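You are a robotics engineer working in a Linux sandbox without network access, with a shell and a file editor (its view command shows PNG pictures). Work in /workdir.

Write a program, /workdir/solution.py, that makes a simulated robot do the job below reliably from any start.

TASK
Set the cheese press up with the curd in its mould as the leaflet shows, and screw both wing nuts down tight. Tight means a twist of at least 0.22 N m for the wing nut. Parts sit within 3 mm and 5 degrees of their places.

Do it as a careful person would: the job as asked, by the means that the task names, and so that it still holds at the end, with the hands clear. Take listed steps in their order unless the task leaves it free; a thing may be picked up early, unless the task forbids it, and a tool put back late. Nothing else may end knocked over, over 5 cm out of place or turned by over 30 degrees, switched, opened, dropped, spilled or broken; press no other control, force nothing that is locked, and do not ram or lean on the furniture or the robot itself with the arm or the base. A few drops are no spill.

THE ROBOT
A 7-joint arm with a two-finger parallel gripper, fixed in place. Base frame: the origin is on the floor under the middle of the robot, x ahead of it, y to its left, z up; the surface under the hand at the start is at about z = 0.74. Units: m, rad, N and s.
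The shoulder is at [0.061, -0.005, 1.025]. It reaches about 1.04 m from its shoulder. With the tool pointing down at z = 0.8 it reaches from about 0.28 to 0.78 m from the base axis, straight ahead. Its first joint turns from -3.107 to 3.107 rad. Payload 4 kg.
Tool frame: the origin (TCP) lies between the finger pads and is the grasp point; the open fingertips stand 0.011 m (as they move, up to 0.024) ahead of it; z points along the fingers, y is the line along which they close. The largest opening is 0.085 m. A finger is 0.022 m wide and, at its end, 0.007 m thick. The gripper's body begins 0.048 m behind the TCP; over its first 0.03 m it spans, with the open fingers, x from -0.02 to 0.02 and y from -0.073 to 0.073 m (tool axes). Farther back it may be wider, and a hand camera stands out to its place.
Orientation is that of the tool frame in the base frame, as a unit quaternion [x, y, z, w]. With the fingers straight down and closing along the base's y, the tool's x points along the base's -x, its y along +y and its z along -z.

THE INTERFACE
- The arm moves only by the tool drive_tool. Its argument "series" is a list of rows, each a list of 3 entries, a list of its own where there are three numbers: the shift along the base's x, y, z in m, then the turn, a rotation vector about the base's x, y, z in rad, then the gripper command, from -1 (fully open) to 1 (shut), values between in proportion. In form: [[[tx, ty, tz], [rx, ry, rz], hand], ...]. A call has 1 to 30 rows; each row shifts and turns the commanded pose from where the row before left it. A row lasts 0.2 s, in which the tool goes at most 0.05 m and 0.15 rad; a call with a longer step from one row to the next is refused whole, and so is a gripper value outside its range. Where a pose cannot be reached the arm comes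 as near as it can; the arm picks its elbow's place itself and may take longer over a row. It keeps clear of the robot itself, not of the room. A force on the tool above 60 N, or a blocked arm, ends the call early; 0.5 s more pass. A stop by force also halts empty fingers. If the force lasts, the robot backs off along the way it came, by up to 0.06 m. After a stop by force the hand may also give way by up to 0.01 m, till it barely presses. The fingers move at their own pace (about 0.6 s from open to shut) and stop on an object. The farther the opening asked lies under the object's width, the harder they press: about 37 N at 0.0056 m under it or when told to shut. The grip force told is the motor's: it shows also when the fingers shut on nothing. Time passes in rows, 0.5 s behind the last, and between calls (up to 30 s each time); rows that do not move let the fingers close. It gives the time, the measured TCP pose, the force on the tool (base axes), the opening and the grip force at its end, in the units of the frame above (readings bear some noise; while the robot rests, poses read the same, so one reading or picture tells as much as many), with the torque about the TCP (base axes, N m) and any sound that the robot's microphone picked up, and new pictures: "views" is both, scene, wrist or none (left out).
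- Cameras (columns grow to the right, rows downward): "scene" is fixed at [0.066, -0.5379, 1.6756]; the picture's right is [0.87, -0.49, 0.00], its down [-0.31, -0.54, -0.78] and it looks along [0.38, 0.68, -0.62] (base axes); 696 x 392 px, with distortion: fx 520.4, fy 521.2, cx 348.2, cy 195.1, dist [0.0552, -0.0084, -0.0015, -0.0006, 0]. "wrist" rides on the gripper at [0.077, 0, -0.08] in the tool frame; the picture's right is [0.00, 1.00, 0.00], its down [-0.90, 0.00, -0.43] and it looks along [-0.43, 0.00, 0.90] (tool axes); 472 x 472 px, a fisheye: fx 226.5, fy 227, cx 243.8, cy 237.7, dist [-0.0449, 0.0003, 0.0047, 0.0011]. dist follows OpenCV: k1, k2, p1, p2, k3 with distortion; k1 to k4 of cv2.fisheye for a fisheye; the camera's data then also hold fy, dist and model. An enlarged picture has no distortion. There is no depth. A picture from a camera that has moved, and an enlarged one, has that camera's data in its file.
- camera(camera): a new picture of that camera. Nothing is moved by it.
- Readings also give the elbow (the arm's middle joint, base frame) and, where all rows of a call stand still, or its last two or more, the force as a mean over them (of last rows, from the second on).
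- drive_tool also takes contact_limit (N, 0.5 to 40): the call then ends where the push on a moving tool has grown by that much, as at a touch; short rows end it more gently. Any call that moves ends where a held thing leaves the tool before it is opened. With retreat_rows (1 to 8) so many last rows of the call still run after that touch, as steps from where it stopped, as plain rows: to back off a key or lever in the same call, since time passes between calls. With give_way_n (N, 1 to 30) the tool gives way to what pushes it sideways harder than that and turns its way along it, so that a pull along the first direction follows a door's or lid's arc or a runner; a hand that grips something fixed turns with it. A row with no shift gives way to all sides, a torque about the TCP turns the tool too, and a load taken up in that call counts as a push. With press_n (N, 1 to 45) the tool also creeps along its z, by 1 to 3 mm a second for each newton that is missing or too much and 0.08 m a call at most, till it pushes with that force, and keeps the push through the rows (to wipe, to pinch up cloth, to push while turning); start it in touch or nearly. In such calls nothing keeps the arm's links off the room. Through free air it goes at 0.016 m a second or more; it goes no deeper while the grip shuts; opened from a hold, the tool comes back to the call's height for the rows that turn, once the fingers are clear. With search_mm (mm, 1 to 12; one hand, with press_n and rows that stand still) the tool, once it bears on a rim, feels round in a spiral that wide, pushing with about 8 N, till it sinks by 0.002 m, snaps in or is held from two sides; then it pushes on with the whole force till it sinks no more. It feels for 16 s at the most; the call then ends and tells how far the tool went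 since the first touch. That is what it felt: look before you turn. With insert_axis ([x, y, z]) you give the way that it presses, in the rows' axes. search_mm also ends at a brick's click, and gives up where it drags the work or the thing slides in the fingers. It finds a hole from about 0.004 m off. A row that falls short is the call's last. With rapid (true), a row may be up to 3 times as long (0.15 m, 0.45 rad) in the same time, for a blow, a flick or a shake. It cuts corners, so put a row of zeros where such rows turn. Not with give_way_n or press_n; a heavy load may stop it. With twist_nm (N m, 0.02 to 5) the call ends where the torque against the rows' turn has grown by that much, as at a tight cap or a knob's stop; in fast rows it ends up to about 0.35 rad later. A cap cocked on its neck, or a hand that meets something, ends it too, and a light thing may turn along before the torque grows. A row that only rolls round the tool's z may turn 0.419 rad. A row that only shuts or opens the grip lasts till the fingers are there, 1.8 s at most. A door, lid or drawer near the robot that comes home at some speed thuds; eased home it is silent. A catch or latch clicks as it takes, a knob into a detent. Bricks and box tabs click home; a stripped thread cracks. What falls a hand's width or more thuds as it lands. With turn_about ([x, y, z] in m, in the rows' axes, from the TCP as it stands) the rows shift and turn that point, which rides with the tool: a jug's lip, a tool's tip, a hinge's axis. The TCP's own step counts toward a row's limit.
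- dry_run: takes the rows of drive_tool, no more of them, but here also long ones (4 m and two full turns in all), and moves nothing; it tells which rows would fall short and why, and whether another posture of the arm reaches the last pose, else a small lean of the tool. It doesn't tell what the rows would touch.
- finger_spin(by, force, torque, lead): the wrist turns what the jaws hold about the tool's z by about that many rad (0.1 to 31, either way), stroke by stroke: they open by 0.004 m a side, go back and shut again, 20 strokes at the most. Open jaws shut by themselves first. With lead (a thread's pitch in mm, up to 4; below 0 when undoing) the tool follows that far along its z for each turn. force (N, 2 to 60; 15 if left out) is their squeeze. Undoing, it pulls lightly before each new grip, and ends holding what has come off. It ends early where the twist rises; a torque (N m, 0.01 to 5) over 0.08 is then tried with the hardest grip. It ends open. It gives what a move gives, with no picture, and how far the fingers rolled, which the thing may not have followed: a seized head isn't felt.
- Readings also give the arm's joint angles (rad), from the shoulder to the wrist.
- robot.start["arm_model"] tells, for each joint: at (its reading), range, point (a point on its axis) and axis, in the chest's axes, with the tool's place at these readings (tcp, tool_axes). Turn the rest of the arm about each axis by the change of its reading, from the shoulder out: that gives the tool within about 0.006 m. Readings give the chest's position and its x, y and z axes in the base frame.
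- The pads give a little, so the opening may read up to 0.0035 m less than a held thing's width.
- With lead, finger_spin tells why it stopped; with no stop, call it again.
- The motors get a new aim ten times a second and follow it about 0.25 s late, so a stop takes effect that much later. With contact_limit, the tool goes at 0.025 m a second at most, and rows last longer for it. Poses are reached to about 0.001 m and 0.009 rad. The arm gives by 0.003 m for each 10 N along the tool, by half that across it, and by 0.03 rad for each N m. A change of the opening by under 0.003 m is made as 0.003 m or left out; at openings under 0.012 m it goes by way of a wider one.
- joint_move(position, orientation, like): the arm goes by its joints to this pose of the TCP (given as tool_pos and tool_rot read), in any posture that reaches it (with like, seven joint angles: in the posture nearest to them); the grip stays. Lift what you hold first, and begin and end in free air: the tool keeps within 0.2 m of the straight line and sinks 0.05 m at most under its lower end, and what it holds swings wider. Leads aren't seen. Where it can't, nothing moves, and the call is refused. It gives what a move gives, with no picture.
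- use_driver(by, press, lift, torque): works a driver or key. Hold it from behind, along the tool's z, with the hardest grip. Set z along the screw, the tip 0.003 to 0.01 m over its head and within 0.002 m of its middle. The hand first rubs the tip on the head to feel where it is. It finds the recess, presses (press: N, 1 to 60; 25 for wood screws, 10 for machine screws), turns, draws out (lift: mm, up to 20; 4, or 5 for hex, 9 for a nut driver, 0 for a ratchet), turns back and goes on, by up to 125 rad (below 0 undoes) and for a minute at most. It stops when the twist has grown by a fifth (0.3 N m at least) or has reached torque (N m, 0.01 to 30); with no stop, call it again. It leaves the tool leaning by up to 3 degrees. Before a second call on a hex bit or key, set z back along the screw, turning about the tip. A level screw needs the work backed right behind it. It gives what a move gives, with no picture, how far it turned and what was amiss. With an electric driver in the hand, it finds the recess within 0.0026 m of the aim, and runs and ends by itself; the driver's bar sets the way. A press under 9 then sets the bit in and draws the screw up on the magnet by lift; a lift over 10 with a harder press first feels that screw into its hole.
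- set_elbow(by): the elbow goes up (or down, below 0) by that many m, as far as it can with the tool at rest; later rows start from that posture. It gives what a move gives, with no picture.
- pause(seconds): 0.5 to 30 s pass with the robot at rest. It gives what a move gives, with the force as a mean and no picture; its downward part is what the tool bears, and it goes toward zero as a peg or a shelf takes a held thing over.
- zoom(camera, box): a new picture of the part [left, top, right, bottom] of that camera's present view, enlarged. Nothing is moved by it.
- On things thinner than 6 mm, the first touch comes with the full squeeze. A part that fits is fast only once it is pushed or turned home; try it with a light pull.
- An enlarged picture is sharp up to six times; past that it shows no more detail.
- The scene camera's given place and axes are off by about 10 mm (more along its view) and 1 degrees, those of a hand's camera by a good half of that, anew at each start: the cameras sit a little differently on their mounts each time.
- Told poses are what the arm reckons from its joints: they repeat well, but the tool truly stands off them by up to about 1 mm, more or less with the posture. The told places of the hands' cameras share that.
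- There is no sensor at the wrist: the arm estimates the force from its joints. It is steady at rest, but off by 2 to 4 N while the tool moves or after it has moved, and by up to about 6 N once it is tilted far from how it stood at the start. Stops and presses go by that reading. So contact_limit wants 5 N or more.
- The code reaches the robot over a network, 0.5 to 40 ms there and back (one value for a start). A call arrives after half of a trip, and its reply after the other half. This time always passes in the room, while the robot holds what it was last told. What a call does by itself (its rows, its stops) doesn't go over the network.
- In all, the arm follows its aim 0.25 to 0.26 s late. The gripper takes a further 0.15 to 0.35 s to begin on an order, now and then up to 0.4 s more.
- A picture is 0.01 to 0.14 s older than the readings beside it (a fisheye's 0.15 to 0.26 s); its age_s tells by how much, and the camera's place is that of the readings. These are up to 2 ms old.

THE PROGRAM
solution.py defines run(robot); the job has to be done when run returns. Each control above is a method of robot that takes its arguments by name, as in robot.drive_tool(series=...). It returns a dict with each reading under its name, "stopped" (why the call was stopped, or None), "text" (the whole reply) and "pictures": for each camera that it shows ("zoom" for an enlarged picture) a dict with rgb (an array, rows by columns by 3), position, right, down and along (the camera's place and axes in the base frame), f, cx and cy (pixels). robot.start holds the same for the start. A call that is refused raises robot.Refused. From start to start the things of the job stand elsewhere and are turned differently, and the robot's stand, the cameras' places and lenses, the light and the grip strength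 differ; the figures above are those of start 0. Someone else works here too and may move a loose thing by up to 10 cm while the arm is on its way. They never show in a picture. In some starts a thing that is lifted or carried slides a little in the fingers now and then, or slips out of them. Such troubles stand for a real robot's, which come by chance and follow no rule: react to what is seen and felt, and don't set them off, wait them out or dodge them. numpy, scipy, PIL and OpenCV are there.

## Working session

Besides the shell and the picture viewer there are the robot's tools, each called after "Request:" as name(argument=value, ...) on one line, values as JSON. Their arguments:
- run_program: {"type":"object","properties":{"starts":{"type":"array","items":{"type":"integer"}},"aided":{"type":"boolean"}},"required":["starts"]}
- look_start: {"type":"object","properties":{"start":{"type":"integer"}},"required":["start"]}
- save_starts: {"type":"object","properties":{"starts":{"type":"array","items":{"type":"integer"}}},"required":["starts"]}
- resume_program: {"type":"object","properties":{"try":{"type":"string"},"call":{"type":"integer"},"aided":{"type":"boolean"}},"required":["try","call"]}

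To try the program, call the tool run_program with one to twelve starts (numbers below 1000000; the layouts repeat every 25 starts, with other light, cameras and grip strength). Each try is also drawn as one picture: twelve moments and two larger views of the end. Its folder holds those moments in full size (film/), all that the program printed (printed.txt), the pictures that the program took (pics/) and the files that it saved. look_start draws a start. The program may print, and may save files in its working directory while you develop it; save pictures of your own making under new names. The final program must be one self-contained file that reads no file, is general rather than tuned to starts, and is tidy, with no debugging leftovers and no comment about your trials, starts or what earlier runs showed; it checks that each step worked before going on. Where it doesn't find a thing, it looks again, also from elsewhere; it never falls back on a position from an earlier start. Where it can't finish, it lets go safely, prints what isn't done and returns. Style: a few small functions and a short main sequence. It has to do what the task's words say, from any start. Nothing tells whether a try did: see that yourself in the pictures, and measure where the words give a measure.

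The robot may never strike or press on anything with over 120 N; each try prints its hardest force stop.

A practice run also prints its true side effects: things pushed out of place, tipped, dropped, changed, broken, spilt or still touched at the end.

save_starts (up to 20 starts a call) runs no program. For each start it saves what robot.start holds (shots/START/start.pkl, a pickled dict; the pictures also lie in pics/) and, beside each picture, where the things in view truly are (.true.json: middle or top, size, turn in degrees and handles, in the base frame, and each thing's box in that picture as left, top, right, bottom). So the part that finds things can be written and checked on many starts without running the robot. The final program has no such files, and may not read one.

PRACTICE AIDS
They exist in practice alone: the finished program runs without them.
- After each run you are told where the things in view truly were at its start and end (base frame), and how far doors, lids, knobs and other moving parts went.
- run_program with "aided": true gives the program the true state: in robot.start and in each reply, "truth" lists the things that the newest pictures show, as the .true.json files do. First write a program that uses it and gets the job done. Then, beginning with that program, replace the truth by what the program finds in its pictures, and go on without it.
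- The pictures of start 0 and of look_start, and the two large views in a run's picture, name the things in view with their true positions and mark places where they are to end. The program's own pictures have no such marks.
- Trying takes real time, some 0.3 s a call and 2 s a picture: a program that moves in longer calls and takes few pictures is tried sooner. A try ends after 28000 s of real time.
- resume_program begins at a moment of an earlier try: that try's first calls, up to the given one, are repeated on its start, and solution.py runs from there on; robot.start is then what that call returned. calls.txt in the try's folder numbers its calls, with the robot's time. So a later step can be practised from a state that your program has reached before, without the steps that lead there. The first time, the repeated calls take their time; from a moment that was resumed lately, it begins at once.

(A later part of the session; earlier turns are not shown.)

```bash
cd /workdir && cat src/f_find.py src/g_plan.py
```

```text
# ---------------------------------------------------------------- finding things

# For each part: points on a face that shows from above, that face's tone (tint, warmth and brightness)
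# and how much this tone may differ.
WING_FACES = np.array([(x * side, y, z) for x, z in ((0.013, 0.011), (0.016, 0.017)) for y in (-0.002, 0.002) for side in (-1, 1)])
FACES = {
    "base": (circle(0.07, 0.022)[:, :3] * [1.25, 0.84, 1], (0.0, 0.11, 4.57), (0.07, 0.18, 0.5)),
    "dish": (circle(0.02, 0.005), (0.04, 0.23, 5.17), (0.07, 0.18, 0.4)),
    "mould": (circle(0.02, 0.06), (0.0, 0.36, 4.4), (0.08, 0.4, 0.9)),
    "curd": (circle(0.012, 0.037), (0.11, 0.37, 5.15), (0.07, 0.2, 0.55)),
    "follower": (circle(0.019, 0.012), (0.08, 0.64, 4.8), (0.07, 0.25, 0.6)),
    "pusher": (circle(0.012, 0.036), (-0.07, 0.49, 4.45), (0.07, 0.24, 0.55)),
    "bar": (circle(0.01, 0.018), (0.09, 0.65, 4.87), (0.07, 0.25, 0.6)),
    "washer": (circle(0.009, 0.008), (-0.7, 0.9, 4.35), (0.28, 0.35, 0.6)),
    "nut": (WING_FACES, (0.5, 0.95, 4.95), (0.25, 0.6, 0.9)),
    "board": (circle(0.02, 0.008), (0.12, 0.73, 4.73), (0.07, 0.2, 0.4)),
}
OUTLINE_HEIGHT = {"base": 0.023, "dish": 0.022, "mould": 0.06, "curd": 0.042, "follower": 0.012, "pusher": 0.036,
                  "bar": 0.018, "washer": 0.008, "nut": 0.01, "board": 0.008}
TURNS = {"base": np.arange(0, np.pi, 0.06), "bar": np.arange(0, np.pi, 0.05), "nut": np.arange(0, 2 * np.pi, 0.17)}
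ON_ITS_SIDE = frame(0.00875 * Z, np.pi / 2 * X)
ON_A_TOP = np.array([0.005, 0.005, 0.0004, 0.003, 0.003, 0.1])
ANYHOW = np.array([0.003, 0.003, 0.003, 0.15, 0.15, 0.15])
TWO_SIDED = ("mould", "curd", "pusher", "bar", "washer")
IN_THE_HAND = np.array([0.002, 0.0005, 0.002, 0.015, 0.03, 0.015])
CELL = 0.0015
USUAL, ODD = np.array([14., 24, 58]), np.array([28., 20, 14])


class Part:
    """A thing at a pose. One that does not rest on the table in its usual way keeps the views that showed how it lies."""

    def __init__(self, name, pose, views=()):
        self.name, self.shape, self.pose, self.views = name, SHAPES[name], pose, list(views)
        self.points = np.vstack([points_on(solid) for solid in self.shape])
        self.size, self.middle = np.linalg.norm(self.points, axis=1).max(), self.points[:, 2].max() / 2 * Z

    @property
    def place(self):
        return self.pose[:3, 3]

    def clouds(self):
        return [apply(self.pose, points_on(solid)) for solid in self.shape]


def level_grid(middle, reach, cell):
    count = fft.next_fast_len(int(2 * reach / cell))
    steps = (np.arange(count) - count // 2) * cell
    return middle + np.stack(np.broadcast_arrays(steps, steps[:, None], 0.0), axis=-1)


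def line_chart(views, grid, weights):
    """The edges seen on a flat grid; a complex number holds each one's doubled angle."""
    lines, count = 0, 0
    for view in views:
        tone = sample(view.tone, view.pixels(grid)) * weights
        slope = (cv2.Sobel(tone, -1, 1, 0) + 1j * cv2.Sobel(tone, -1, 0, 1)) / 8
        seen = cv2.erode(view.shows(grid).astype(np.uint8), np.ones((3, 3)))
        lines += seen * (slope ** 2).sum(axis=2) / ((np.abs(slope) ** 2).sum(axis=2) + 1)
        count += seen
    return ndimage.gaussian_filter(lines / np.maximum(count, 1), 0.9)


def stencil(points, ways, size):
    """An outline, as seen along z, as the spectrum of a line chart of that size."""
    kernel, cells = np.zeros((size, size), np.complex64), np.rint(points / CELL).astype(int)
    np.add.at(kernel, (cells[:, 1], cells[:, 0]), -(ways[:, :2] @ [1, 1j]) ** 2)
    kernel /= np.maximum(abs(kernel), 1)
    return fft.fft2(kernel / abs(kernel).sum()).conj()


def peaks(lines, stencils, allowed):
    """The cells of the chart at which an outline shows best, from the best down: score, cell and the stencil's number."""
    spectrum, best, which = fft.fft2(lines.astype(np.complex64)), np.full(lines.shape, -1, np.float32), np.zeros(lines.shape, int)
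    for number, outline in enumerate(stencils):
        score = fft.ifft2(spectrum * outline).real
        which[score > best], best = number, np.maximum(best, score)
    return ranked((best[at], at, which[at]) for at in zip(*np.nonzero(allowed & (best == ndimage.maximum_filter(best, 11)))))


def likely_poses(name, views, middle, reach):
    """Poses on the table at which the part's outline shows best, each with its score."""
    rest, level = ON_ITS_SIDE if name == "nut" else np.eye(4), OUTLINE_HEIGHT[name]
    edges = own_edges(SHAPES[name], rest, 9 * Z)
    edges = edges[(abs(apply(rest, edges[:, :3])[:, 2] - level) < 0.0055) & (abs(edges[:, 3:] @ rest[2, :3]) < 0.5)]
    grid = level_grid(np.r_[middle[:2], TABLE + level], reach + Part(name, rest).size, CELL)
    poses = [frame(turn=turn * Z) @ rest for turn in TURNS.get(name, [0.0])]
    stencils = (stencil(apply(pose, edges[:, :3]), edges[:, 3:] @ pose[:3, :3].T, len(grid)) for pose in poses)
    found = peaks(line_chart(views, grid, USUAL), stencils, np.linalg.norm(grid[..., :2] - middle[:2], axis=2) < reach)
    return [(score, shifted(poses[number], grid[at] - level * Z)) for score, at, number in found[:40]]


def strangeness(name, tones, tipped):
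    """How far these tones are from that of the part's face, which may be in shade if it is tipped: from 0 to 1."""
    _, usual, leeway = FACES[name]
    return np.minimum(1.0, 0.15 * (((tones - usual) / leeway / ((1.2, 1.6, 2.5) if tipped else 1)) ** 2).sum(axis=-1))


def off_colour(name, pose, views, others=()):
    points = apply(pose, FACES[name][0][:, :3])
    tones = np.vstack([sample(view.tone, view.pixels(points))[in_sight(points, view, others)] for view in views])
    return strangeness(name, np.median(tones, axis=0), pose[2, 2] < 0.9) if len(tones) else 0.3


def match_score(name, pose, views, others):
    return agreement(SHAPES[name], pose, views, others) - off_colour(name, pose, views, others)


def showing(views, name, pose):
    """Those of the views that hold a fair share of the part."""
    points = apply(pose, Part(name, pose).points)
    return [view for view in views if view.shows(points).mean() > 0.2]


def curd_rests(top, board):
    """Ways in which the curd may rest with its top at about this place, each with a doubt.

    It stands on the table or on its board, or leans on the board's edge, which tips it away from the board.
    """
    away = (top - board.place) * [1, 1, 0] if board else X
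    far, way = np.linalg.norm(away), np.arctan2(away[1], away[0])
    rests = [(0.2 * (far < 0.063), 0.038, 0, way), (0.1 * (far > 0.05), 0.046, 0, way),
             (0.2 * (not 0.048 < far < 0.08), 0.0425, np.interp(far, [0.056, 0.061, 0.074], [0.31, 0.25, 0.165]), way)]
    rests += [(0.08, 0.043, 0.25, turn) for turn in ALL_ROUND[::3]]
    return [(doubt, frame([*top[:2], TABLE + height], tilt * heading(turn + np.pi / 2)) @ frame(-0.038 * Z))
            for doubt, height, tilt, turn in rests]


def settled(name, pose, views, others):
    """The part's exact pose, from a rough one."""
    if name != "curd":
        return best_fit(SHAPES[name], [(0, pose)], views, ON_A_TOP, 0.005, others)
    guesses = curd_rests(pose[:3, 3], next((other for other in others if other.name == "board"), None))
    return best_fit(SHAPES[name], guesses, views, [0.003, 0.003, 0.0006, 0.02, 0.02, 0.1], 0.003, others)


def in_the_open(place, views, room):
    """Whether no wall or board hides this place from all of the pictures."""
    lines = [np.linspace(view.camera[:3, 3], place + 0.02 * Z, 60) for view in views]
    return not len(room) or any(cdist(line, room).min() > 0.013 for line in lines)


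def find(name, views, middle, reach, others=(), room=()):
    """The best match for the part near middle, away from the other parts, with its score."""
    guesses = [(score - off_colour(name, pose, views), pose) for score, pose in likely_poses(name, views, middle, reach)
               if all(distance(other.shape, other.pose, pose[:3, 3] + 0.005 * Z) > 0.006 for other in others if other.name != "board")]
    matches = [(0.0, None)]
    for _, pose in ranked(guesses):
        near = showing(views, name, pose)
        if near and in_the_open(pose[:3, 3], near, room):
            pose = settled(name, pose, near, others)
            matches.append((match_score(name, pose, near, others), pose))
        if len(matches) > 3 or matches[-1][0] > 0.7:
            break
    return ranked(matches)[0]


def attitudes(part, size):
    """The part turned every way about its middle: for each tilt, the poses and their outlines as an eye above sees them."""
    for tilt in np.radians(np.arange(0, 91 if part.name in TWO_SIDED else 181, 18)):
        poses, stencils = [], []
        for spin in np.radians(np.arange(0, 180, 30)) if part.name in TURNS and 0 < tilt < np.pi else [0]:
            tipped = frame(turn=tilt * X) @ frame(-part.middle, spin * Z)
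            edges = own_edges(part.shape, tipped, 0.33 * Z)
            for turn in np.linspace(0, 2 * np.pi, 60 if part.name == "bar" else 24, endpoint=False):
                poses.append(frame(turn=turn * Z) @ tipped)
                points = apply(poses[-1], edges[:, :3])
                stencils.append(stencil(points / (1 - points[:, 2:] / 0.33), edges[:, 3:] @ poses[-1][:3, :3].T, size))
        yield poses, stencils


def unexplained(view, others):
    """A copy of the view in which the edges of these known parts are blanked out."""
    rest = copy(view)
    rest.clear = view.clear.copy()
    for other in others:
        edges = visible_edges(other.shape, other.pose, view)
        ends = [view.pixels(apply(other.pose, edges[:, :3] + by * edges[:, 3:])) for by in (-0.003, 0.003)]
        cv2.polylines(rest.clear, np.stack(ends, axis=1).round().astype(np.int32), False, 0, 2)
    return rest


def glimpses(part, rests, places):
    """Rough poses, in any attitude, at which single pictures seem to show the part near those places."""
    tile = level_grid(0 * Z, 0.07 + np.linalg.norm(part.points - part.middle, axis=1).max(), CELL)
    tilts = list(attitudes(part, len(tile)))
    for view, place in [(view, place + part.middle) for view in rests for place in places]:
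        eye = view.camera[:3, 3]
        facing = frame(place, swing(Z, eye - place))
        grid = apply(facing, tile)
        alike = view.shows(grid) & (strangeness(part.name, sample(view.tone, view.pixels(grid)), True) < 0.25)
        allowed = (ndimage.uniform_filter(alike * 1.0, int(part.size / CELL)) > 0.2) & (np.linalg.norm(tile, axis=2) < 0.07)
        lines = 0.3 * line_chart([view], grid, ODD) + 0.7 * line_chart([rests[view]], grid, ODD)
        for poses, stencils in tilts if allowed.any() else ():
            for score, at, number in peaks(lines, stencils, allowed)[:2]:
                spot = eye + (grid[at] - eye) * (place[2] - eye[2]) / (grid[at][2] - eye[2])
                pose = shifted(facing, spot - place) @ poses[number]
                yield score - off_colour(part.name, pose, [view]) / 2, pose, view


def in_depth(part, pose, view, views, others):
    """Both poses that have this outline in one picture, each moved along its line of sight until the others agree."""
    ray, mirror = apply(pose, part.middle) - view.camera[:3, 3], np.eye(4)
    mirror[:3] -= 2 * np.outer(ray, np.r_[ray, -ray @ apply(pose, part.middle)]) / (ray @ ray)
    for way in (pose, mirror @ pose @ np.diag([1, -1, 1, 1])):
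        way = fitted(part.shape, way, [view], ANYHOW, (0.003, 0.0015), others)
        trials = [shifted(way, share * ray) for share in np.arange(-0.12, 0.12, 0.008)]
        yield ranked((agreement(part.shape, trial, views) - 5 * unsupported(part, trial, others), trial) for trial in trials)[0][1]


def unsupported(part, pose, others):
    """How far the part would float in the air, or reach into the table or another part."""
    points = apply(pose, part.points)
    return abs(min([points[:, 2].min() - TABLE] + [distance(other.shape, other.pose, points).min() for other in others]))


def right_way_up(part, pose):
    """A part with two like ends is taken to have its top upward or, if it lies, toward the robot."""
    if part.name in TWO_SIDED and pose[:3, 2] @ (Z - 0.3 * heading(bearing(pose[:3, 3]))) < 0:
        return pose @ frame(2 * part.middle, np.pi * X)
    return pose


def at_rest(part, pose):
    """The pose after the part has tipped over on the table, on to the side that is under its middle."""
    faces, middle = ConvexHull(part.points).equations, apply(pose, part.middle)
    under = faces[np.argmax(faces[:, :3] @ pose[2, :3] / (faces @ np.r_[part.middle, 1])), :3]
    pose = frame(middle, swing(pose[:3, :3] @ under, -Z)) @ shifted(pose, -middle)
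    return shifted(pose, -over_the_table(pose, part.points) * Z)


def leading(matches, part, each):
    """The matches from the best down, but no more than so many at each place."""
    middles = []
    for match in ranked(matches):
        middle = apply(match[1], part.middle)
        if sum(np.linalg.norm(middle - other) < 0.03 for other in middles) < each:
            middles.append(middle)
            yield match


def find_fallen(name, views, places, seat, others, room):
    """The best match for a part that may lie anyhow near those places, or have fallen into its seat; with its score."""
    def judged(guess):
        near = showing(views, name, guess)
        if not near:
            return -1.0, guess
        pose = right_way_up(part, best_fit(part.shape, [(0, guess)], near, ANYHOW, 0.003, others))
        doubt = 0.25 * (len(near) == 1) + 30 * max(0.0, unsupported(part, pose, others) - 0.002)
        return match_score(name, pose, [rests[view] for view in near], others) - doubt, pose

    def possible(pose, view):
        seen = in_sight(apply(pose, part.points), view, others).mean() > 0.4
        return seen and unsupported(part, pose, others) < 0.025 and in_the_open(pose[:3, 3], [view], room)

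    part, rests = Part(name, seat), {view: unexplained(view, others) for view in views}
    hints = [hint for hint in ranked(glimpses(part, rests, places))[:400] if possible(*hint[1:])]
    guesses = [guess for hint in list(leading(hints, part, 8))[:32] for guess in in_depth(part, *hint[1:], views, others)]
    guesses += [seat @ frame(turn=spin * Z) for spin in (ALL_ROUND[:12:2] if name == "nut" else [0])]
    matches, chance = [], np.random.default_rng(0)
    for match in list(leading(map(judged, guesses), part, 1))[:3]:
        match = ranked([match, judged(match[1] @ frame(0.012 * Z, np.pi * X))])[0]
        for shake in (0.0, 1.5, 1.0, 1.5, 1.0) * 2:
            guess = nudged(match[1], shake * ANYHOW * chance.normal(size=6)) if shake else at_rest(part, match[1])
            match = ranked([match, judged(guess)])[0]
        matches.append(match)
    return ranked(matches)[0]


def stereo_points(first, second, offset):
    """Points of the room, from two fisheye pictures that were taken a few centimetres apart."""
    greys = [cv2.cvtColor(shot["rgb"], cv2.COLOR_RGB2GRAY) for shot in (first, second)]
    here = cv2.goodFeaturesToTrack(greys[0], 4000, 0.001, 3)
    there = cv2.calcOpticalFlowPyrLK(*greys, here, None, winSize=(13, 13))[0]
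    back = cv2.calcOpticalFlowPyrLK(*greys[::-1], there, None, winSize=(13, 13))[0]
    cameras, rays = [told_camera(shot) @ offset for shot in (first, second)], []
    for shot, camera, pixels in zip((first, second), cameras, (here, there)):
        slopes = cv2.fisheye.undistortPoints(pixels, *lens_of(shot))[:, 0]
        rays.append(np.c_[slopes, np.ones(len(slopes))] @ camera[:3, :3].T)
    normal, step = np.cross(*rays), (cameras[1] - cameras[0])[:3, 3]
    size = np.linalg.norm(normal, axis=1) + 1e-9
    depth = (np.cross(step, rays[1]) * normal).sum(axis=1) / size ** 2
    good = (np.linalg.norm(back - here, axis=2)[:, 0] < 0.3) & (abs(normal @ step) / size < 0.002) & (depth > 0.1)
    return (cameras[0][:3, 3] + rays[0] * depth[:, None])[good]


def grain_at(shot, offset, points):
    """The fine texture of a fisheye picture, brought to even strength, where these points would show."""
    grey = np.log(shot["rgb"].sum(axis=2, dtype=np.float32) + 60)
    fine = cv2.GaussianBlur(grey, (0, 0), 1.2) - cv2.GaussianBlur(grey, (0, 0), 3)
    rays = apply(inverse(told_camera(shot) @ offset), points)
    slopes = rays[..., :2] / np.maximum(rays[..., 2:], 0.001)
    pixels = cv2.fisheye.distortPoints(slopes.reshape(1, -1, 2), *lens_of(shot)).reshape(slopes.shape)
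    return sample(fine / np.sqrt(cv2.GaussianBlur(fine ** 2, (0, 0), 5) + 1e-5), pixels) * (np.linalg.norm(slopes, axis=-1) < 1.6)


def wall_points(pairs, offset, middle, cloud):
    """Points on the upright plane near middle on which the pairs of pictures agree best; none if they do not agree."""
    grid, chart, best = level_grid(middle, 0.6, 0.005), 0, (0.55, np.zeros((0, 3)))
    for pair in pairs:
        for height in np.arange(0.03, 0.26, 0.008):
            one, other = (grain_at(shot, offset, grid + height * Z) for shot in pair)
            chart += np.dstack([2 * one * other, (one ** 2 + other ** 2) * (one * other != 0)])
    distances, along = np.arange(0.15, 0.6, 0.004), np.arange(-0.7, 0.7, 0.014)[:, None]
    for way in np.radians(np.arange(360)):
        lines = distances[:, None, None] * heading(way) + along * heading(way + np.pi / 2)
        alike, seen = sample(chart, (lines[:, 20:-20, :2] + middle[:2] - grid[0, 0, :2]) / 0.005).sum(axis=1).T
        hidden = ((cloud - middle) @ heading(way) > distances[:, None] + 0.03).mean(axis=1)
        scores = alike / (seen + 400) - hidden
        best = max(best, (scores.max(), middle + lines[scores.argmax()]), key=lambda wall: wall[0])
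    return np.vstack([best[1] + height * Z for height in np.arange(0, 0.66, 0.02)])


def board_points(cloud):
    """Evenly spread points on the steep boards that the cloud shows, such as the leaflet, down to the table."""
    chance, faces = np.random.default_rng(0), [np.zeros((0, 3))]
    while len(cloud) > 100:
        a, b, c = cloud[chance.integers(len(cloud), size=(3, 1500))]
        normals = np.cross(b - a, c - a)
        normals /= np.linalg.norm(normals, axis=1, keepdims=True) + 1e-12
        gaps = abs(normals @ cloud.T - (normals * a).sum(axis=1, keepdims=True))
        steep = np.linalg.norm(normals[:, :2], axis=1) > 0.6
        gap = gaps[((gaps < 0.007).sum(axis=1) * steep).argmax()]
        on, cloud = cloud[gap < 0.01], cloud[gap > 0.025]
        if len(on) < 100:
            break
        middle = on.mean(axis=0)
        normal = np.linalg.svd(on - middle, full_matrices=False)[2][2]
        along = np.cross(normal, Z) / np.linalg.norm(normal[:2])
        up = np.cross(along, normal)
        ends = np.percentile((on - middle) @ along, [1, 99]) + [-0.025, 0.025]
        rises = (np.arange(TABLE, np.percentile(on[:, 2], 99) + 0.02, 0.015) - middle[2]) / up[2]
        faces.append(np.array([middle + far * along + rise * up for far in np.arange(*ends, 0.015) for rise in rises]))
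    return np.vstack(faces)


def room_points(pairs, offset, middle):
    """Points on the wall and the boards that stand round middle."""
    cloud = np.vstack([stereo_points(*pair, offset) for pair in pairs])
    cloud = cloud[(np.linalg.norm(cloud - middle, axis=1) < 0.5) & (cloud[:, 2] > TABLE + 0.05)]
    wall = wall_points(pairs, offset, middle, cloud)
    return np.vstack([wall, board_points(cloud[cdist(cloud, wall).min(axis=1, initial=1) > 0.05])])


def in_fingers(name, pose, views, others, slides):
    """The pose of a held part, which may have slid down or turned between the pads, and how well it shows.

    A small part's distance from the camera is poorly told by its size, so that is taken from where it sat.
    """
    shape, tool, eye = SHAPES[name], views[0].tool, views[0].camera[:3, 3]
    if name == "curd":
        across = (inverse(pose) @ tool)[:, 1]
        shape = [Placed(solid, np.eye(4) - 0.088 * np.outer(across, across)) for solid in shape]
    pads = apply(tool, 0.012 * Z)
    guesses = [(0.02 * bool(slide) + 0.12 * bool(pitch), frame(pads - slide * Z, pitch * tool[:3, 1]) @ shifted(pose, -pads))
               for slide in slides for pitch in (0, -0.2, 0.2)]
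    seen = best_fit(shape, guesses, views, IN_THE_HAND, 0.0018, others, tool[:3, :3])
    score = agreement(shape, seen, views, others)
    if name in ("dish", "bar"):
        return seen, score
    middle = apply(seen, own_edges(shape, seen, eye)[:, :3]).mean(axis=0)
    ray, moved = (middle - eye) / np.linalg.norm(middle - eye), middle - apply(pose @ inverse(seen), middle)
    too_far, sunk = np.linalg.lstsq(np.vstack([np.c_[ray, -Z], [0.15, 0]]), np.r_[moved, 0], rcond=None)[0]
    return shifted(seen, -ray * (too_far if 0.002 < sunk < 2 * max(slides) else moved @ ray)), score


# ---------------------------------------------------------------- planning

# A grip: the width between the fingers, the opening asked to hold it, the openings to take it and to let it
# go, and how high the fingertips stay over the part's underside.
Grip = namedtuple("Grip", "width tight wide free height")
GRIPS = {
    "dish": Grip(0.004, 0.0, 0.03, 0.02, None),
    "mould": Grip(0.057, 0.052, 0.077, 0.07, 0.038),
    "curd": Grip(0.047, 0.0445, 0.07, 0.06, 0.024),
    "follower": Grip(0.018, 0.01, 0.04, 0.026, 0.016),
    "pusher": Grip(0.04, 0.032, 0.06, 0.052, 0.02),
    "bar": Grip(0.03, 0.022, 0.05, 0.042, 0.003),
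    "washer": Grip(0.025, 0.017, 0.045, 0.036, 0.0015),
    "nut": Grip(0.0414, 0.033, 0.06, 0.054, 0.0015),
    "disc": Grip(0.0502, 0.043, 0.07, 0.062, None),
    "boss": Grip(0.0175, 0.01, 0.035, 0.028, None),
}
# Where a fallen part can be taken from any side: the grip, its height on the part's axis and its turn about that.
RESCUES = {
    "mould": [("mould", 0.031, 0)],
    "curd": [("curd", 0.019, 0)],
    "follower": [("disc", 0.006, 0), ("follower", 0.027, 0)],
    "pusher": [("pusher", 0.018, 0)],
    "washer": [("washer", 0.004, 0)],
    "nut": [("nut", 0.016, np.pi / 2), ("boss", 0.006, 0)],
}
OVERHEAD = 0.99
CRASH = 30


def pitched_grasp(width, height, pitch):
    """The hand astride the z axis, closing along y and leant about it, with its lowest corner at that height."""
    tips = np.array([0.012 * np.sin(pitch), 0, height + 0.011 * abs(np.sin(pitch))])
    return hand_pose(tips, 0, lean_toward(0, pitch)) @ frame(-fingertip(width) * Z)


def spins_of(name, pose):
    """The turns of a part about its own axis that make no difference at this pose."""
    return [0, np.pi] if name == "bar" or (name == "nut" and pose[2, 2] < 0.7) else ALL_ROUND


def on_the_table(pose):
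    return pose[2, 3] < TABLE + 0.015


def grasps(name, pose, seat):
    """The hand's poses in the part's frame, each with a price and a grip.

    A lying nut that is to be stood up is gripped so that the camera will then be on top of the hand.
    """
    grip = GRIPS[name]
    if name == "dish":
        rim = frame([0, 0.0525, 0.022], -0.45 * X) @ frame(0.011 * Z)
        return [(0, rim @ hand_pose(0 * Z, yaw), grip) for yaw in (0, np.pi)]
    pitches, frames = [0, 8, 16, 24, 32, 40, -10, -20], [np.eye(4)]
    if name == "nut" and pose[2, 2] > 0.7:
        frames = [frame(0.008 * Z, np.pi / 2 * Z)]
    elif name == "nut":
        frames = [inverse(ON_ITS_SIDE) @ frame(-0.0157 * Y, yaw * Z) for yaw in (-np.pi / 2, np.pi / 2)]
        if seat[2, 2] > 0.7:
            pitches, frames = [0, -12, -24, -36], frames[:1]
    upright = [(4 * pitch ** 2 - 2 * min(pitch, 0) * (name != "nut"), own @ pitched_grasp(grip.width, grip.height, pitch), grip)
               for pitch in np.radians(pitches) for own in frames]
    rolls = (-0.17, 0.17, -0.3, 0.3) if name == "bar" else ()
    return upright + [(price + 3 + 50 * roll ** 2, frame(0.015 * abs(roll) * Z, roll * X) @ grasp, grip)
                      for roll in rolls for price, grasp, _ in upright[:3]]


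def rescue_grasps(name):
    """Grasps from all sides, with the fingertips more or less far past the part's axis."""
    return [(5 - 400 * depth, hand_pose(height * Z, turn, lean_toward(turn, pitch)) @ frame((depth - fingertip(GRIPS[grip].width)) * Z),
             GRIPS[grip]) for grip, height, turn in RESCUES.get(name, []) for depth in (0.009, 0.005, 0.002) for pitch in wrap(ALL_ROUND)]


def eased(pose, points):
    """The hand's pose, leaning no more than the table has room for, and so low that these points of it just touch."""
    yaw = np.arctan2(pose[0, 1], -pose[1, 1])
    pitch = np.clip(np.arctan2(pose[:3, 2] @ heading(yaw), -pose[2, 2]), -0.45, 0.95)
    pose = hand_pose(pose[:3, 3], yaw, lean_toward(yaw, pitch))
    return shifted(pose, -over_the_table(pose, points) * Z)


def squared(name, hold):
    """How a part sits in the hand once the pads have pressed its sides flat against them."""
    axis = hold[:3, 2]
    return hold if name == "dish" else frame(0.015 * Z, swing(axis, axis * [1, 0, 1])) @ frame(-0.015 * Z) @ hold


def backed_off(pose, by=0.03):
    return pose @ frame(-by * Z)


def overhead(pose):
    return pulled_in(shifted(pose, max(0.0, OVERHEAD - pose[2, 3]) * Z))


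class Clutter:
    """The points round a place that the hand has to keep clear of, and the poses at which it has failed."""

    def __init__(self, room, parts, place, barred=()):
        self.barred = barred
        clouds = [room] + [cloud for part in parts for cloud in part.clouds()]
        clouds = [cloud[np.linalg.norm(cloud - place, axis=1) < 0.42] for cloud in clouds]
        clouds = [np.vstack([clouds[0], 9 * Z])] + [cloud for cloud in clouds[1:] if len(cloud)]
        self.points, self.starts = np.vstack(clouds), np.cumsum([0] + [len(cloud) for cloud in clouds[:-1]])

    def gaps(self, shape, pose):
        """The gap to each solid, to the room (less a margin for its rough measure) and to the table."""
        gaps = np.minimum.reduceat(distance(shape, pose, self.points), self.starts)
        return np.r_[gaps[0] - 0.012, gaps[1:], over_the_table(pose, corners_of(WRIST)) - 0.005]

    def price(self, shape, pose):
        gaps = self.gaps(shape, pose)
        failures = sum(np.linalg.norm(pose - failed) < 0.4 for failed in self.barred)
        return ((np.maximum(0.016 - gaps, 0) / 0.008) ** 2).sum() + CRASH * (gaps < 0.001).sum() + 15 * failures


def best_pose(poses, clutter, opening):
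    """The pose that is easiest to reach and has most room, after its price."""
    shape, best = hand_shape(opening) + WRIST, (np.inf, 0)
    prices = [strain(pose) + strain(shifted(pose, 0.05 * Z)) / 4 for pose in poses]
    for index in np.argsort(prices):
        if prices[index] < best[0]:
            crowding = max(clutter.price(shape, pose) for pose in (poses[index], backed_off(poses[index])))
            best = min(best, (prices[index] + crowding, index))
    return best[0], poses[best[1]]


def skimming(poses, points, press, floor):
    """The poses, set as low as these points of the hand allow: over the floor, and over the press where they pass it."""
    heights = []
    for pose in poses:
        x, y, z = apply(inverse(press) @ pose, points).T
        heights.append(pose[2, 3] + (np.where((abs(x) < 0.115) & (abs(y) < 0.08), 0.18, floor) - z).max())
    return [shifted(pose, (height - pose[2, 3]) * Z) for pose, height in zip(poses, ndimage.maximum_filter1d(heights, 3))]


def flight(start, goal, shape, room, detours, settle=list):
    """Poses from start to goal, at the heights that settle gives them; the hand turns where there is most room."""
    here, there = start[:3, 3], goal[:3, 3]
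    clutter, best = Clutter(room, [], (here + there) / 2), (np.inf, None)
    for via in [(here + there) / 2, here, there] + detours:
        before, after = shifted(start, via - here), shifted(goal, via - there)
        for long_way in (False, True):
            poses = [start] + route(start, before) + route(before, after, long_way=long_way) + route(after, goal)
            poses = [pulled_in(pose) for pose in settle(poses)]
            price = 0.1 * sum(pose[2, 3] - TABLE for pose in poses) + max(map(strain, poses))
            if price < best[0]:
                price += max(clutter.price(shape, pose) for pose in poses[::3])
                best = least([best, (price, poses)])
    if max(clutter.gaps(shape, pose)[0] < -0.012 for pose in best[1][4:] + best[1][-1:]):
        raise Missed("there is no free way for the hand")
    return best[1]
```

```bash
cd /workdir && head -c 29000 src/h_cell.py
```

```text
# ---------------------------------------------------------------- the work

# For each part: how high it sits over the table, how far above that it first meets the press, and the part
# that centres it.
SEATS = {
    "dish": (0.022, 0.003, "base"),
    "mould": (0.029, 0.004, "dish"),
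    "curd": (0.029, 0.06, "mould"),
    "follower": (0.067, 0.022, "mould"),
    "pusher": (0.079, 0.024, "follower"),
    "bar": (0.115, 0.037, "base"),
    "washer": (0.133, 0.019, "base"),
    "nut": (0.148, 0.004, "base"),
}
STEPS = [(name, 0) for name in ("dish", "mould", "curd", "follower", "pusher", "bar")] + [
    (name, side) for name in ("washer", "nut") for side in (-1, 1)]
KIT = ["dish", "mould", "curd", "bar", "follower", "washer", "washer", "nut", "nut", "pusher", "board"]
STATIONS = [(0.43, 0.3), (0.62, 0.25), (0.62, -0.27), (0.43, -0.33)]
MORE_STATIONS = [(0.38, 0.0), (0.52, 0.08), (0.64, -0.06)]
ON_THE_PRESS = np.array([0.002, 0.002, 0.002, 0.03, 0.03, 0.1])
FORK, PLAY, TIGHT = 0.022, 0.65, 0.141
AWKWARD = 3


def sure(name):
    """The score from which a match is believed; brass reflects its surroundings, and scores lower."""
    return 0.3 if name == "nut" else 0.45


def carried(name, pose, goal):
    """The least motion that brings the part from its pose to the goal, given its symmetry."""
    if name in ("bar", "base") or (name == "nut" and goal[2, 2] < 0.7):
        moves = [goal @ frame(turn=spin * Z) @ inverse(pose) for spin in (0, np.pi)]
        return max(moves, key=lambda move: np.trace(move[:3, :3]))
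    return frame(goal[:3, 3], swing(pose[:3, 2], goal[:3, 2])) @ frame(-pose[:3, 3])


def sits(part, seat):
    """Whether the part is in its seat. Inside the mould there is some play, and little shows of the curd."""
    off, turn = part.place - seat[:3, 3], np.linalg.norm(turn_of(carried(part.name, part.pose, seat)))
    aside = 0.006 if SEATS[part.name][2] == "mould" else 0.003
    high, askew = (0.012, 0.2) if part.name == "curd" else (0.004, 0.1)
    return np.hypot(*off[:2]) < aside and off[2] < high and turn < askew


class Cell:
    """The robot, with what it knows of the room, the press and the loose parts."""

    def __init__(self, robot):
        self.robot, self.arm = robot, Arm(robot)
        self.eye = Eye(robot, self.arm)
        self.room, self.press, self.loose = np.zeros((0, 3)), None, []
        self.steps, self.centres, self.barred, self.places = list(STEPS), {"base": np.zeros(3)}, [], []
        self.held, self.hold, self.grip, self.taken_at = None, None, None, None
        self.least_score, self.searches = 0.3, 0

    def others(self, part):
        return [other for other in [self.press] + self.loose if other is not part]

    def clutter(self, part, place):
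        return Clutter(self.room, self.others(part), place, self.barred)

    def lost(self, part, how):
        """Forgets where the part is, so that it will be searched for; returns the mishap to raise."""
        self.loose.remove(part)
        return Missed(f"the {part.name} {how}")

    # ------------------------------------------------------------ getting about

    def drive(self, poses, **limits):
        """Runs through poses in free air, and checks that nothing was met or lost on the way."""
        for _ in range(4):
            why = self.arm.follow(poses, **limits)
            if not why:
                return
            if "left the tool" not in why:
                self.barred.append(poses[-1])
                raise Missed(f"the arm stopped: {why}")
            if self.held:
                self.check_hold()
            nearest = np.argmin([np.linalg.norm(pose - self.arm.aim) for pose in poses])
            poses = route(self.arm.aim, poses[nearest]) + poses[nearest + 1:]
        raise Missed("the part does not stay in the fingers")

    def rise(self):
        if self.arm.aim[2, 3] < OVERHEAD - 0.003:
            top = shifted(self.arm.aim, (OVERHEAD - self.arm.aim[2, 3]) * Z)
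            self.drive([pulled_in(pose) for pose in route(self.arm.aim, top, 0.03)])

    def regroup(self):
        """Draws the hand back toward the robot, into a posture that leaves all joints room."""
        direction = bearing(self.arm.aim[:3, 3])
        yaw = np.clip(wrap(lean_and_yaw(self.arm.aim)[1] - direction), -1.5, 1.5)
        for far, up in ((0.38, 0.07), (0.3, 0.1), (0.45, 0.1), (0.3, 0.2)):
            if self.arm.jump(hand_pose(SHOULDER + far * heading(direction) + up * Z, direction + yaw)):
                return

    def high_way(self, goal):
        self.rise()
        start, goal = self.arm.aim, overhead(goal)
        middle = (start + goal)[:3, 3] / 2
        detours = [middle + by * heading(bearing(middle)) for by in (-0.1, 0.1)]
        return flight(start, goal, hand_shape(self.arm.opening) + WRIST, self.room, detours)

    def low_way(self, goal):
        """A slow way that keeps the held part over the table and just above the other parts."""
        shape = hand_shape(self.arm.opening) + WRIST + [Placed(solid, self.hold) for solid in self.held.shape]
        points = np.vstack([points_on(solid) for solid in shape])
        tops = [np.vstack(part.clouds())[:, 2].max() - TABLE for part in self.loose if part is not self.held]
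        poses = flight(self.arm.aim, goal, shape, self.room, self.places,
                       lambda poses: skimming(poses, points, self.press.pose, max(tops + [0.03]) + 0.012))
        return [pulled_in(pose) for leg in zip([self.arm.aim] + poses, poses) for pose in route(*leg, 0.012)]

    def fly(self, goal):
        """Brings the hand over the goal."""
        for way in (self.low_way if self.held else self.high_way, self.high_way):
            try:
                return self.drive(way(goal))
            except Missed as miss:
                if "out of reach" not in str(miss):
                    raise
                self.rise()
                self.regroup()
        raise Missed("a pose is out of reach")

    def lower(self, goal):
        self.drive([pulled_in(pose) for pose in route(self.arm.aim, goal, 0.01)[:-1]] + [goal], contact_limit=10)

    def look_down(self, far, direction):
        """Puts the camera over a point of the table, looking straight down."""
        self.fly(hand_pose(SHOULDER + (far - 0.035) * heading(direction) + 0.045 * Z, direction, lean_toward(direction, 0.445)))

    # ------------------------------------------------------------ looking round

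    def find_press(self):
        scene = self.robot.start["pictures"]["scene"]
        ahead = bearing(scene["position"] + scene["along"] * (TABLE - scene["position"][2]) / scene["along"][2])
        for turn in (0, -0.35, 0.25, -0.7):
            self.look_down(0.52, ahead + turn)
            view = self.eye.zoom(np.array([0, -0.3]), 0.75)
            score, pose = find("base", [view], SHOULDER + 0.62 * heading(ahead + turn), 0.3)
            if score > 0.4:
                return Part("base", frame([*pose[:2, 3], TABLE], turn_of(pose)[2] * Z))
        raise Trouble("the press base is not to be seen")

    def calibrate(self, views):
        """Measures the camera's offset from pictures of the base from all sides, and then also of the fingers.

        The arm stands a little off its readings, so each picture of the base has some play of its own.
        """
        def scene(changes):
            self.press.pose = nudged(pose, np.r_[changes[:2], 0, 0, 0, changes[2]])
            self.eye.offset = offset @ frame(changes[3:6], changes[6:9])
            for view, play in zip(views + near, np.r_[changes[9:], np.zeros(3 * len(near))].reshape(-1, 3)):
                view.camera = shifted(view.told @ self.eye.offset, play)
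            return [(self.press.shape, self.press.pose, view) for view in views] + [
                (pad_sides(view.opening), view.tool, view) for view in near]

        fingers = [self.eye.look_at_fingers(opening) for opening in (0.02, 0.04, 0.06)]
        spread = [0.01, 0.01, 0.05] + [0.006] * 3 + [0.012] * 3 + [0.0003] * 3 * len(views)
        for near, reaches in (([], (0.012, 0.007, 0.004, 0.002)), (fingers, (0.003, 0.002, 0.0012, 0.0006))):
            pose, offset = self.press.pose, self.eye.offset
            scene(adjust(scene, spread, reaches))

    def overview(self, far, turn):
        self.look_down(far, bearing(self.press.place) + turn)
        return self.eye.zoom(np.array([0, -0.2]), 0.58)

    def survey(self):
        """Finds the base, the walls and boards round it, and the loose parts."""
        self.rise()
        self.regroup()
        self.press = self.find_press()
        ahead, views, pairs = bearing(self.press.place), [], []
        for far, turn in STATIONS:
            views.append(self.overview(far, turn))
            if far > 0.5:
                first = self.eye.whole()
                self.arm.move(shifted(self.arm.aim, -0.035 * np.sign(turn) * heading(ahead + turn + np.pi / 2)))
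                pairs.append((first, self.eye.whole()))
        close = []
        for roll in (-1.7, 0, 1.5, 2.5):
            self.fly(backed_off(hand_pose(self.press.place + 0.02 * Z, ahead + roll, lean_toward(ahead, 0.3)), 0.245))
            close.append(self.eye.look(self.press.place + 0.05 * Z, 0.115))
        self.calibrate(views + close)
        self.room = room_points(pairs, self.eye.offset, self.press.place)
        for name in KIT:
            score, pose = find(name, views, self.press.place, 0.42, self.others(None), self.room)
            if score > sure(name):
                self.loose.append(Part(name, pose))
        self.places = [np.r_[part.place[:2], TABLE] for part in self.loose if part.name in ("pusher", "follower", "bar", "mould", "dish")]

    def search(self, name, seat):
        """Looks all round, each time from other places, for a part that may have fallen or been moved."""
        self.searches += 1
        aside, views = [0.03, 0.06] * heading(2.4 * self.searches)[:2], []
        for station in STATIONS + MORE_STATIONS:
            try:
                views.append(self.overview(*(station + aside)))
            except Missed as miss:
                print(f"{miss}; looking from elsewhere")
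        score, pose = find(name, views, self.press.place, 0.48, self.others(None), self.room)
        if score > 0.75:
            return Part(name, pose)
        places = [place for place in level_grid(self.press.place + 0.003 * Z, 0.45, 0.1).reshape(-1, 3) if in_the_open(place, views, self.room)]
        places += [apply(self.press.pose, [x, 0, height]) for x in (-0.05, 0.05) for height in (0.025, 0.08, 0.13)]
        odd_score, odd_pose = find_fallen(name, views, places, seat, self.others(None), self.room)
        if max(score, odd_score + 0.1) < sure(name):
            raise Missed(f"no {name} is to be seen")
        return Part(name, pose) if score + 0.08 > odd_score else Part(name, odd_pose, views)

    def choose(self, name, seat):
        """The part of that name to take next: a fallen one, else the one that lies nearest to the seat."""
        known = [part for part in self.loose if part.name == name]
        if len(known) < [step[0] for step in self.steps].count(name):
            known.append(self.search(name, seat))
            self.loose.append(known[-1])
        return min(known, key=lambda part: np.linalg.norm(part.place - seat[:3, 3]) - bool(part.views))

    def sight(self, part):
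        """Looks for the part where it was, then round about; returns how far it is from there."""
        before, others = part.place, self.others(part)
        for reach in (0.015,) if part.views else (0.015, 0.13):
            view = self.eye.look(part.place + 0.01 * Z, part.size + reach)
            if part.views:
                pose = best_fit(part.shape, [(0, part.pose)], showing(part.views, part.name, part.pose) + [view], ANYHOW, 0.002, others)
                score = agreement(part.shape, pose, [view], others)
            else:
                score, pose = find(part.name, [view], part.place, reach, others, self.room)
            if score > sure(part.name) * (0.7 if reach < 0.1 else 1):
                part.pose = pose
                return np.linalg.norm(part.place - before)
        raise self.lost(part, "is not where it was")

    def follow_press(self):
        """Finds the press anew. If it has not moved after all, its outline is just faint in this light."""
        before, views = self.press.pose, [self.overview(far, turn) for far, turn in STATIONS]
        score, pose = find("base", views, self.press.place, 0.13, room=self.room)
        guesses = [(0, before), (0, carried("base", before, pose) @ before)] if score > 0.2 else [(0, before)]
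        self.press.pose = best_fit(self.press.shape, guesses, views, ON_A_TOP, 0.002)
        if np.linalg.norm(self.press.place - before[:3, 3]) < 0.003:
            self.least_score *= 0.6

    # ------------------------------------------------------------ taking a part

    def seat(self, name, side=0):
        """Where the part belongs; side is the post, for washers and nuts."""
        height, _, guide = SEATS[name]
        return self.press.pose @ frame(self.centres[guide] * [0.6, 0.6, 0] + [side * POST_X, 0, height])

    def plan_put(self, part, grasp, grip, seat):
        """The price and the hand's pose to let the part go in its seat, or on a spot of the table."""
        clutter = self.clutter(part, seat[:3, 3])
        puts = [seat @ frame(turn=spin * Z) @ grasp for spin in spins_of(part.name, seat)]
        if not on_the_table(seat):
            return best_pose([shifted(put, 0.038 * (part.name == "curd") * Z) for put in puts], clutter, grip.free)
        points = np.vstack([apply(inverse(grasp), part.points), corners_of(hand_shape(grip.width))])
        price, put = best_pose([eased(put, points) for put in puts], clutter, grip.free)
        return price + 40 * (1 - (put @ inverse(grasp))[:3, 2] @ seat[:3, 2]), put

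    def plan_take(self, part, seat, spot=None):
        """The price, the hand's pose and the grip to take the part, from where it is or from that spot, to its seat."""
        pose = part.pose if spot is None else spot
        clutter, best = self.clutter(part, pose[:3, 3]), (np.inf, None, None)
        spins = [0, np.pi] if part.name in ("bar", "nut") else ALL_ROUND
        more = rescue_grasps(part.name) if part.views and on_the_table(seat) else []
        for price, grasp, grip in grasps(part.name, pose, seat) + more:
            fingers, takes = corners_of(hand_shape(grip.width)), [pose @ frame(turn=spin * Z) @ grasp for spin in spins]
            takes = [take for take in takes if take[2, 2] < -0.4 and over_the_table(take, fingers) > -0.0007]
            if takes and price < best[0]:
                take_price, take = best_pose(takes, clutter, grip.wide)
                if price + take_price < best[0]:
                    put_price = self.plan_put(part, inverse(squared(part.name, inverse(grasp))), grip, seat)[0]
                    best = least([best, (price + take_price + put_price, take, grip)])
        return best

    def better_spot(self, part, seat):
        """A free spot on the table from which a fallen part, or a nut that lies awkwardly, is easier to put on; or None."""
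        rests = [[frame(turn=yaw * Z) @ ON_ITS_SIDE for yaw in ALL_ROUND[::2]]] if part.name == "nut" else []
        rests += [[frame(turn=yaw * Z) for yaw in (ALL_ROUND[:12:3] if part.name in TURNS else [0])]] if part.views else []
        free = [place for place in self.places
                if all(distance(other.shape, other.pose, place + 0.005 * Z) > part.size + 0.005 for other in self.others(part))]
        best = (self.plan_take(part, seat)[0] - AWKWARD, None)
        for poses in rests:
            if free and best[0] > 1.5:
                spots = [shifted(pose, place) for place in free for pose in poses]
                price, spot = least((self.plan_take(part, seat, spot)[0], spot) for spot in spots)
                best = least([best, (price + self.plan_take(part, spot)[0] / 4, spot)])
        return best[1]

    def aim_at(self, part, seat):
        """Plans the grasp and opens the fingers for it; returns the hand's pose."""
        price, take, self.grip = self.plan_take(part, seat)
        if price > 2 * CRASH:
            raise self.lost(part, "cannot be got at")
        self.arm.grip(self.grip.wide)
        return take

    def approach(self, part, seat):
        """Goes over the part and looks at it from far and from near; returns the hand's pose to grip it."""
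        for _ in range(3):
            self.fly(self.aim_at(part, seat))
            if self.sight(part) < 0.015:
                break
        for _ in range(4):
            before, take = part.pose, self.aim_at(part, seat)
            near = shifted(backed_off(take), 0.03 * Z)
            if np.linalg.norm(self.arm.aim - near) > 0.1:
                self.fly(near)
            self.lower(near)
            if self.sight(part) < 0.006:
                return carried(part.name, before, part.pose) @ take
        raise Missed(f"the {part.name} does not stay in its place")

    def take(self, part, seat):
        """Grips the part so that it can be put in that seat."""
        take = self.approach(part, seat)
        self.lower(backed_off(take, 0.02))
        self.arm.move(take, 0.003, contact_limit=7)
        if part.name in ("washer", "nut") and not part.views:
            self.feel_for_table(take)
        self.hold, self.taken_at = squared(part.name, inverse(self.arm.pose) @ part.pose), self.arm.pose
        if self.arm.grip(self.grip.tight) > self.grip.width + 0.007:
            self.let_go(self.grip.wide)
            raise self.lost(part, "is not what the fingers met")
        if part.name == "curd":
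            self.grip_gently(part)
        self.held = part
        self.check_hold(slides=(0,))

    def grip_gently(self, curd):
        """Grips the curd no harder than it takes to bear it, which a small lift shows."""
        for opening in self.grip.tight - np.array([0, 0.0004, 0.0008, 0.0012, 0.0016]):
            self.arm.grip(opening)
            self.arm.rest(3)
            self.arm.follow([shifted(self.arm.aim, 0.0002 * Z)])
            slips, forces = [], []
            for lift in (0.003, 0.006):
                slips.append(self.arm.move(shifted(self.taken_at, lift * Z)))
                forces += [self.arm.rest()["gripper_force"] for _ in range(5)]
            say("  gentle", opening * 1e3, self.arm.reading["width"] * 1e3, [bool(x) for x in slips], forces)
            if not any(slips) and np.mean(forces[5:]) > 0.85:
                return
            self.arm.move(self.taken_at, contact_limit=5)
            self.arm.grip(self.grip.wide)
            self.arm.move(self.taken_at)
        raise self.lost(curd, "does not stay in the fingers")

    def feel_for_table(self, take):
        """Sets the hand's height by touch, so that the fingertips will close just over the table."""
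        self.arm.move(shifted(take, -0.01 * Z), 0.001, contact_limit=5)
        advance = (fingertip(self.arm.opening) - fingertip(self.grip.width)) * take[2, 2]
        rise = self.arm.pose[2, 3] + advance + 0.0007 - take[2, 3]
        self.arm.move(shifted(take, np.clip(rise, -0.004, 0.002) * Z), 0.002, contact_limit=7)

    def check_hold(self, views=None, slides=(0, 0.003, 0.006, 0.01, 0.015)):
        """Measures how the part sits in the fingers, and notices if it is gone."""
        part = self.held
        views = views or [self.eye.look(apply(self.arm.pose, self.hold[:3, 3]), min(part.size + 0.025, 0.07))]
        tool, pressing = views[0].tool, self.arm.reading["width"] > 0.002 and self.arm.reading["gripper_force"] > 5
        pose, score = in_fingers(part.name, tool @ self.hold, views, [self.press], slides)
        self.score = score
        if score > 0.3 and (pressing or part.name == "curd"):
            part.pose, self.hold = pose, inverse(tool) @ pose
        elif pressing:
            self.set_down()
            raise Missed(f"the {part.name} does not sit well in the fingers")
        else:
            self.held = None
            raise self.lost(part, "has left the fingers")

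    def let_go(self, opening):
        self.held = None
        self.arm.grip(opening)
        self.arm.move(backed_off(self.arm.aim, 0.035), 0.01)

    def set_down(self, spot=None):
        """Puts what the fingers hold on that spot of the table, or back where it came from."""
        part = self.held
        goal = self.taken_at if spot is None else self.plan_put(part, inverse(self.hold), self.grip, spot)[1]
        if np.linalg.norm(self.arm.aim - goal) > 0.02:
            self.fly(goal)
            self.arm.follow([pulled_in(pose) for pose in route(self.arm.aim, goal, 0.005)], contact_limit=5)
        part.pose = goal @ self.hold
        if part.views:
            self.loose.remove(part)
        self.let_go(self.grip.free)

    # ------------------------------------------------------------ seating a part

    def line_up(self, part, side):
        """Looks at the held part and the press together; returns the hand's pose that would seat it."""
        self.arm.rest()
        pose = self.arm.pose @ self.hold
        spots = [(-POST_X, 0, 0), (POST_X, 0, 0)] if part.name == "bar" else [(0, 0, 0)]
        views = [self.eye.look(apply(pose, spot), 0.04 if part.name == "bar" else part.size + 0.025) for spot in spots]
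        self.check_hold(views)
        press = fitted(self.press.shape, self.press.pose, views, [0.002, 0.002, 0.0012, 0.001, 0.001, 0.005],
                       (0.002, 0.001, 0.0006), [part])
        self.press_score = agreement(self.press.shape, press, views, [part])
        if self.press_score < self.least_score:
            self.set_down()
            self.follow_press()
            raise Missed("the press was not where it had been")
        return carried(part.name, part.pose, press @ inverse(self.press.pose) @ self.seat(part.name, side)) @ views[0].tool

    def put(self, part, side):
        """Carries the held part to its seat, lowers it in and lets go."""
        entry = SEATS[part.name][1]
        price, goal = self.plan_put(part, inverse(self.hold), self.grip, self.seat(part.name, side))
        if price > 2 * CRASH:
            self.set_down()
            raise Missed(f"the {part.name} cannot be put in as it is held")
        self.fly(goal)
        goal = self.line_up(part, side)
        for attempt in range(4):
            self.lower(shifted(goal, (entry + 0.008) * Z))
            goal = self.line_up(part, side)
            self.arm.move(shifted(goal, (entry + 0.004) * Z), 0.003)
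            clutter, low = Clutter(self.room, [self.press], goal[:3, 3]), shifted(goal, 0.0003 * Z)
            while clutter.gaps(hand_shape(self.arm.reading["width"]), low)[1:].min() < 0.001:
                low = shifted(low, 0.001 * Z)
            if self.arm.move(low, 0.002, contact_limit=6) and part.name == "curd":
                continue
            if self.arm.pose[2, 3] > low[2, 3] + 0.002 and attempt:
                self.arm.follow([self.arm.aim] * 2, press_n=6, search_mm=3, insert_axis=[0, 0, -1])
                self.arm.aim = self.arm.pose
            if self.arm.pose[2, 3] < low[2, 3] + 0.002:
                return self.let_go(self.grip.free)
        self.barred.append(goal)
        self.set_down()
        raise Missed(f"the {part.name} does not go into its seat")

    def inspect(self, part, seat):
        """Looks at a part on the press from two heights, and measures both."""
        before = inverse(self.press.pose)
        part.pose = carried(part.name, part.pose, seat) @ part.pose
        part.views = [self.eye.look(seat[:3, 3] + 0.015 * Z, part.size + 0.02)]
        insist(self.rise)
        part.views.append(self.eye.look(self.press.place + 0.06 * Z, 0.11))
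        self.press.pose = fitted(self.press.shape, self.press.pose, part.views, [0.002, 0.002, 1e-5, 1e-5, 1e-5, 0.02],
                                 (0.003, 0.0018, 0.001, 0.0006), [part])
        guesses = [(0.05 * bool(rise), shifted(self.press.pose @ before @ part.pose, rise * Z)) for rise in (0, -0.006, 0.006)]
        part.pose = best_fit(part.shape, guesses, part.views, ON_THE_PRESS, 0.002, [self.press])
        self.score = match_score(part.name, part.pose, part.views, [self.press])
        if self.score < 0.7 * sure(part.name):
            raise self.lost(part, "is not on the press")

    def join(self, part):
        """From here on the part counts as a piece of the press."""
        within = inverse(self.press.pose) @ part.pose
        self.centres[part.name] = within[:3, 3]
        self.loose.remove(part)
        self.steps.pop(0)
        height = TIGHT if part.name == "nut" else SEATS[part.name][0]
        upright = carried(part.name, within, frame(np.r_[within[:2, 3], height])) @ within
        self.press.shape = self.press.shape + [Placed(solid, upright) for solid in part.shape]

    # ------------------------------------------------------------ screwing

    def plan_strokes(self, boss):
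        """The hand's pose at a yaw with the fork round the boss, and the yaw at which strokes best end."""
        def fork(yaw, lean):
            return hand_pose(boss, yaw, lean_toward(bearing(boss), lean)) @ frame((0.007 - fingertip(FORK)) * Z)

        clutter, shape, best = Clutter(self.room, [], boss), hand_shape(0.06) + WRIST, (np.inf, 0, 0)
        for lean in np.radians([0, 3, 6, 9, 12, 15, -4, -8]):
            prices = np.array([strain(fork(yaw, lean)) + clutter.price(shape, fork(yaw, lean)) for yaw in ALL_ROUND])
            for end, yaw in enumerate(ALL_ROUND):
                swept = np.roll(prices, 1 - end)[ALL_ROUND < np.pi + PLAY + 0.45]
                best = min(best, (swept.max() + swept.mean() + 100 * lean ** 2, lean, yaw))
        self.price = best
        return lambda yaw: fork(yaw, best[1]), best[2]

    def stroke(self, fork, yaw, end):
        """Turns the fork toward the end; returns the yaw it got to, and whether the nut held firm there.

        The arm's sense of twist is noisy, so each stop is put to the test by a slow, harder push.
        """
        self.arm.grip(FORK)
        while yaw > end:
            if not self.arm.follow([fork(at) for at in np.linspace(yaw, end, int((yaw - end) / 0.13) + 2)[1:]], twist_nm=0.3):
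                return end, False
            yaw = end + 2 + wrap(lean_and_yaw(self.arm.pose)[1] - end - 2)
            self.arm.follow([fork(yaw + 0.12)] * 2)
            why = self.arm.follow([fork(yaw + by) for by in np.arange(0.1, -0.35, -0.02)], twist_nm=0.45)
            yaw += wrap(lean_and_yaw(self.arm.pose)[1] - yaw)
            if "torque" in (why or ""):
                self.arm.follow([fork(yaw + by) for by in (-0.03, -0.06, -0.06, 0.0, 0.12)])
                return yaw, True
        return yaw, False

    def run_down(self, nut, side):
        """Turns the nut, half a turn a stroke, with the fingers as a fork round its boss; returns whether it holds firm."""
        fork, end = self.plan_strokes(apply(self.press.pose, [side * POST_X, 0, POST_TOP]))
        start = end + PLAY + (np.arctan2(nut.pose[1, 0], nut.pose[0, 0]) - end - PLAY) % np.pi
        self.arm.grip(0.06)
        self.fly(fork(start))
        self.lower(fork(start))
        for _ in range(15):
            yaw, firm = self.stroke(fork, start, end)
            self.arm.grip(0.06)
            start = yaw + PLAY + np.pi
            nut.pose = frame(nut.place, start * Z)
            if firm:
                break
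            self.drive([fork(at) for at in np.linspace(yaw, start, 30)])
        self.arm.move(backed_off(self.arm.aim, 0.035), 0.01)
        return firm

    def screw(self, nut, side):
        """Screws the nut down until it both holds firm and is seen to sit on its washer."""
        for _ in range(3):
            firm = self.run_down(nut, side)
            self.inspect(nut, self.press.pose @ frame([side * POST_X, 0, TIGHT]))
            rise = nut.place[2] - TABLE - TIGHT
            if firm and rise < 0.0035:
                return
            if not firm and rise > 0.005:
                self.take(nut, self.seat("nut", side))
                raise Missed("the nut does not take the thread")
        raise Trouble("the nut does not get tight")

    # ------------------------------------------------------------ whole steps

    def fetch(self, name, seat):
        """Takes a part of that name, unless it has fallen into its seat. One that lies awkwardly is first laid otherwise."""
        for last in (False, False, False, True):
            part = self.choose(name, seat)
            if sits(part, seat):
                return part
            spot = None if last else self.better_spot(part, seat)
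            if spot is None:
                self.take(part, seat)
                return part
            self.take(part, spot)
            self.set_down(spot)

    def install(self, name, side):
        """Brings one part to its place."""
        part = self.held or self.fetch(name, self.seat(name
```

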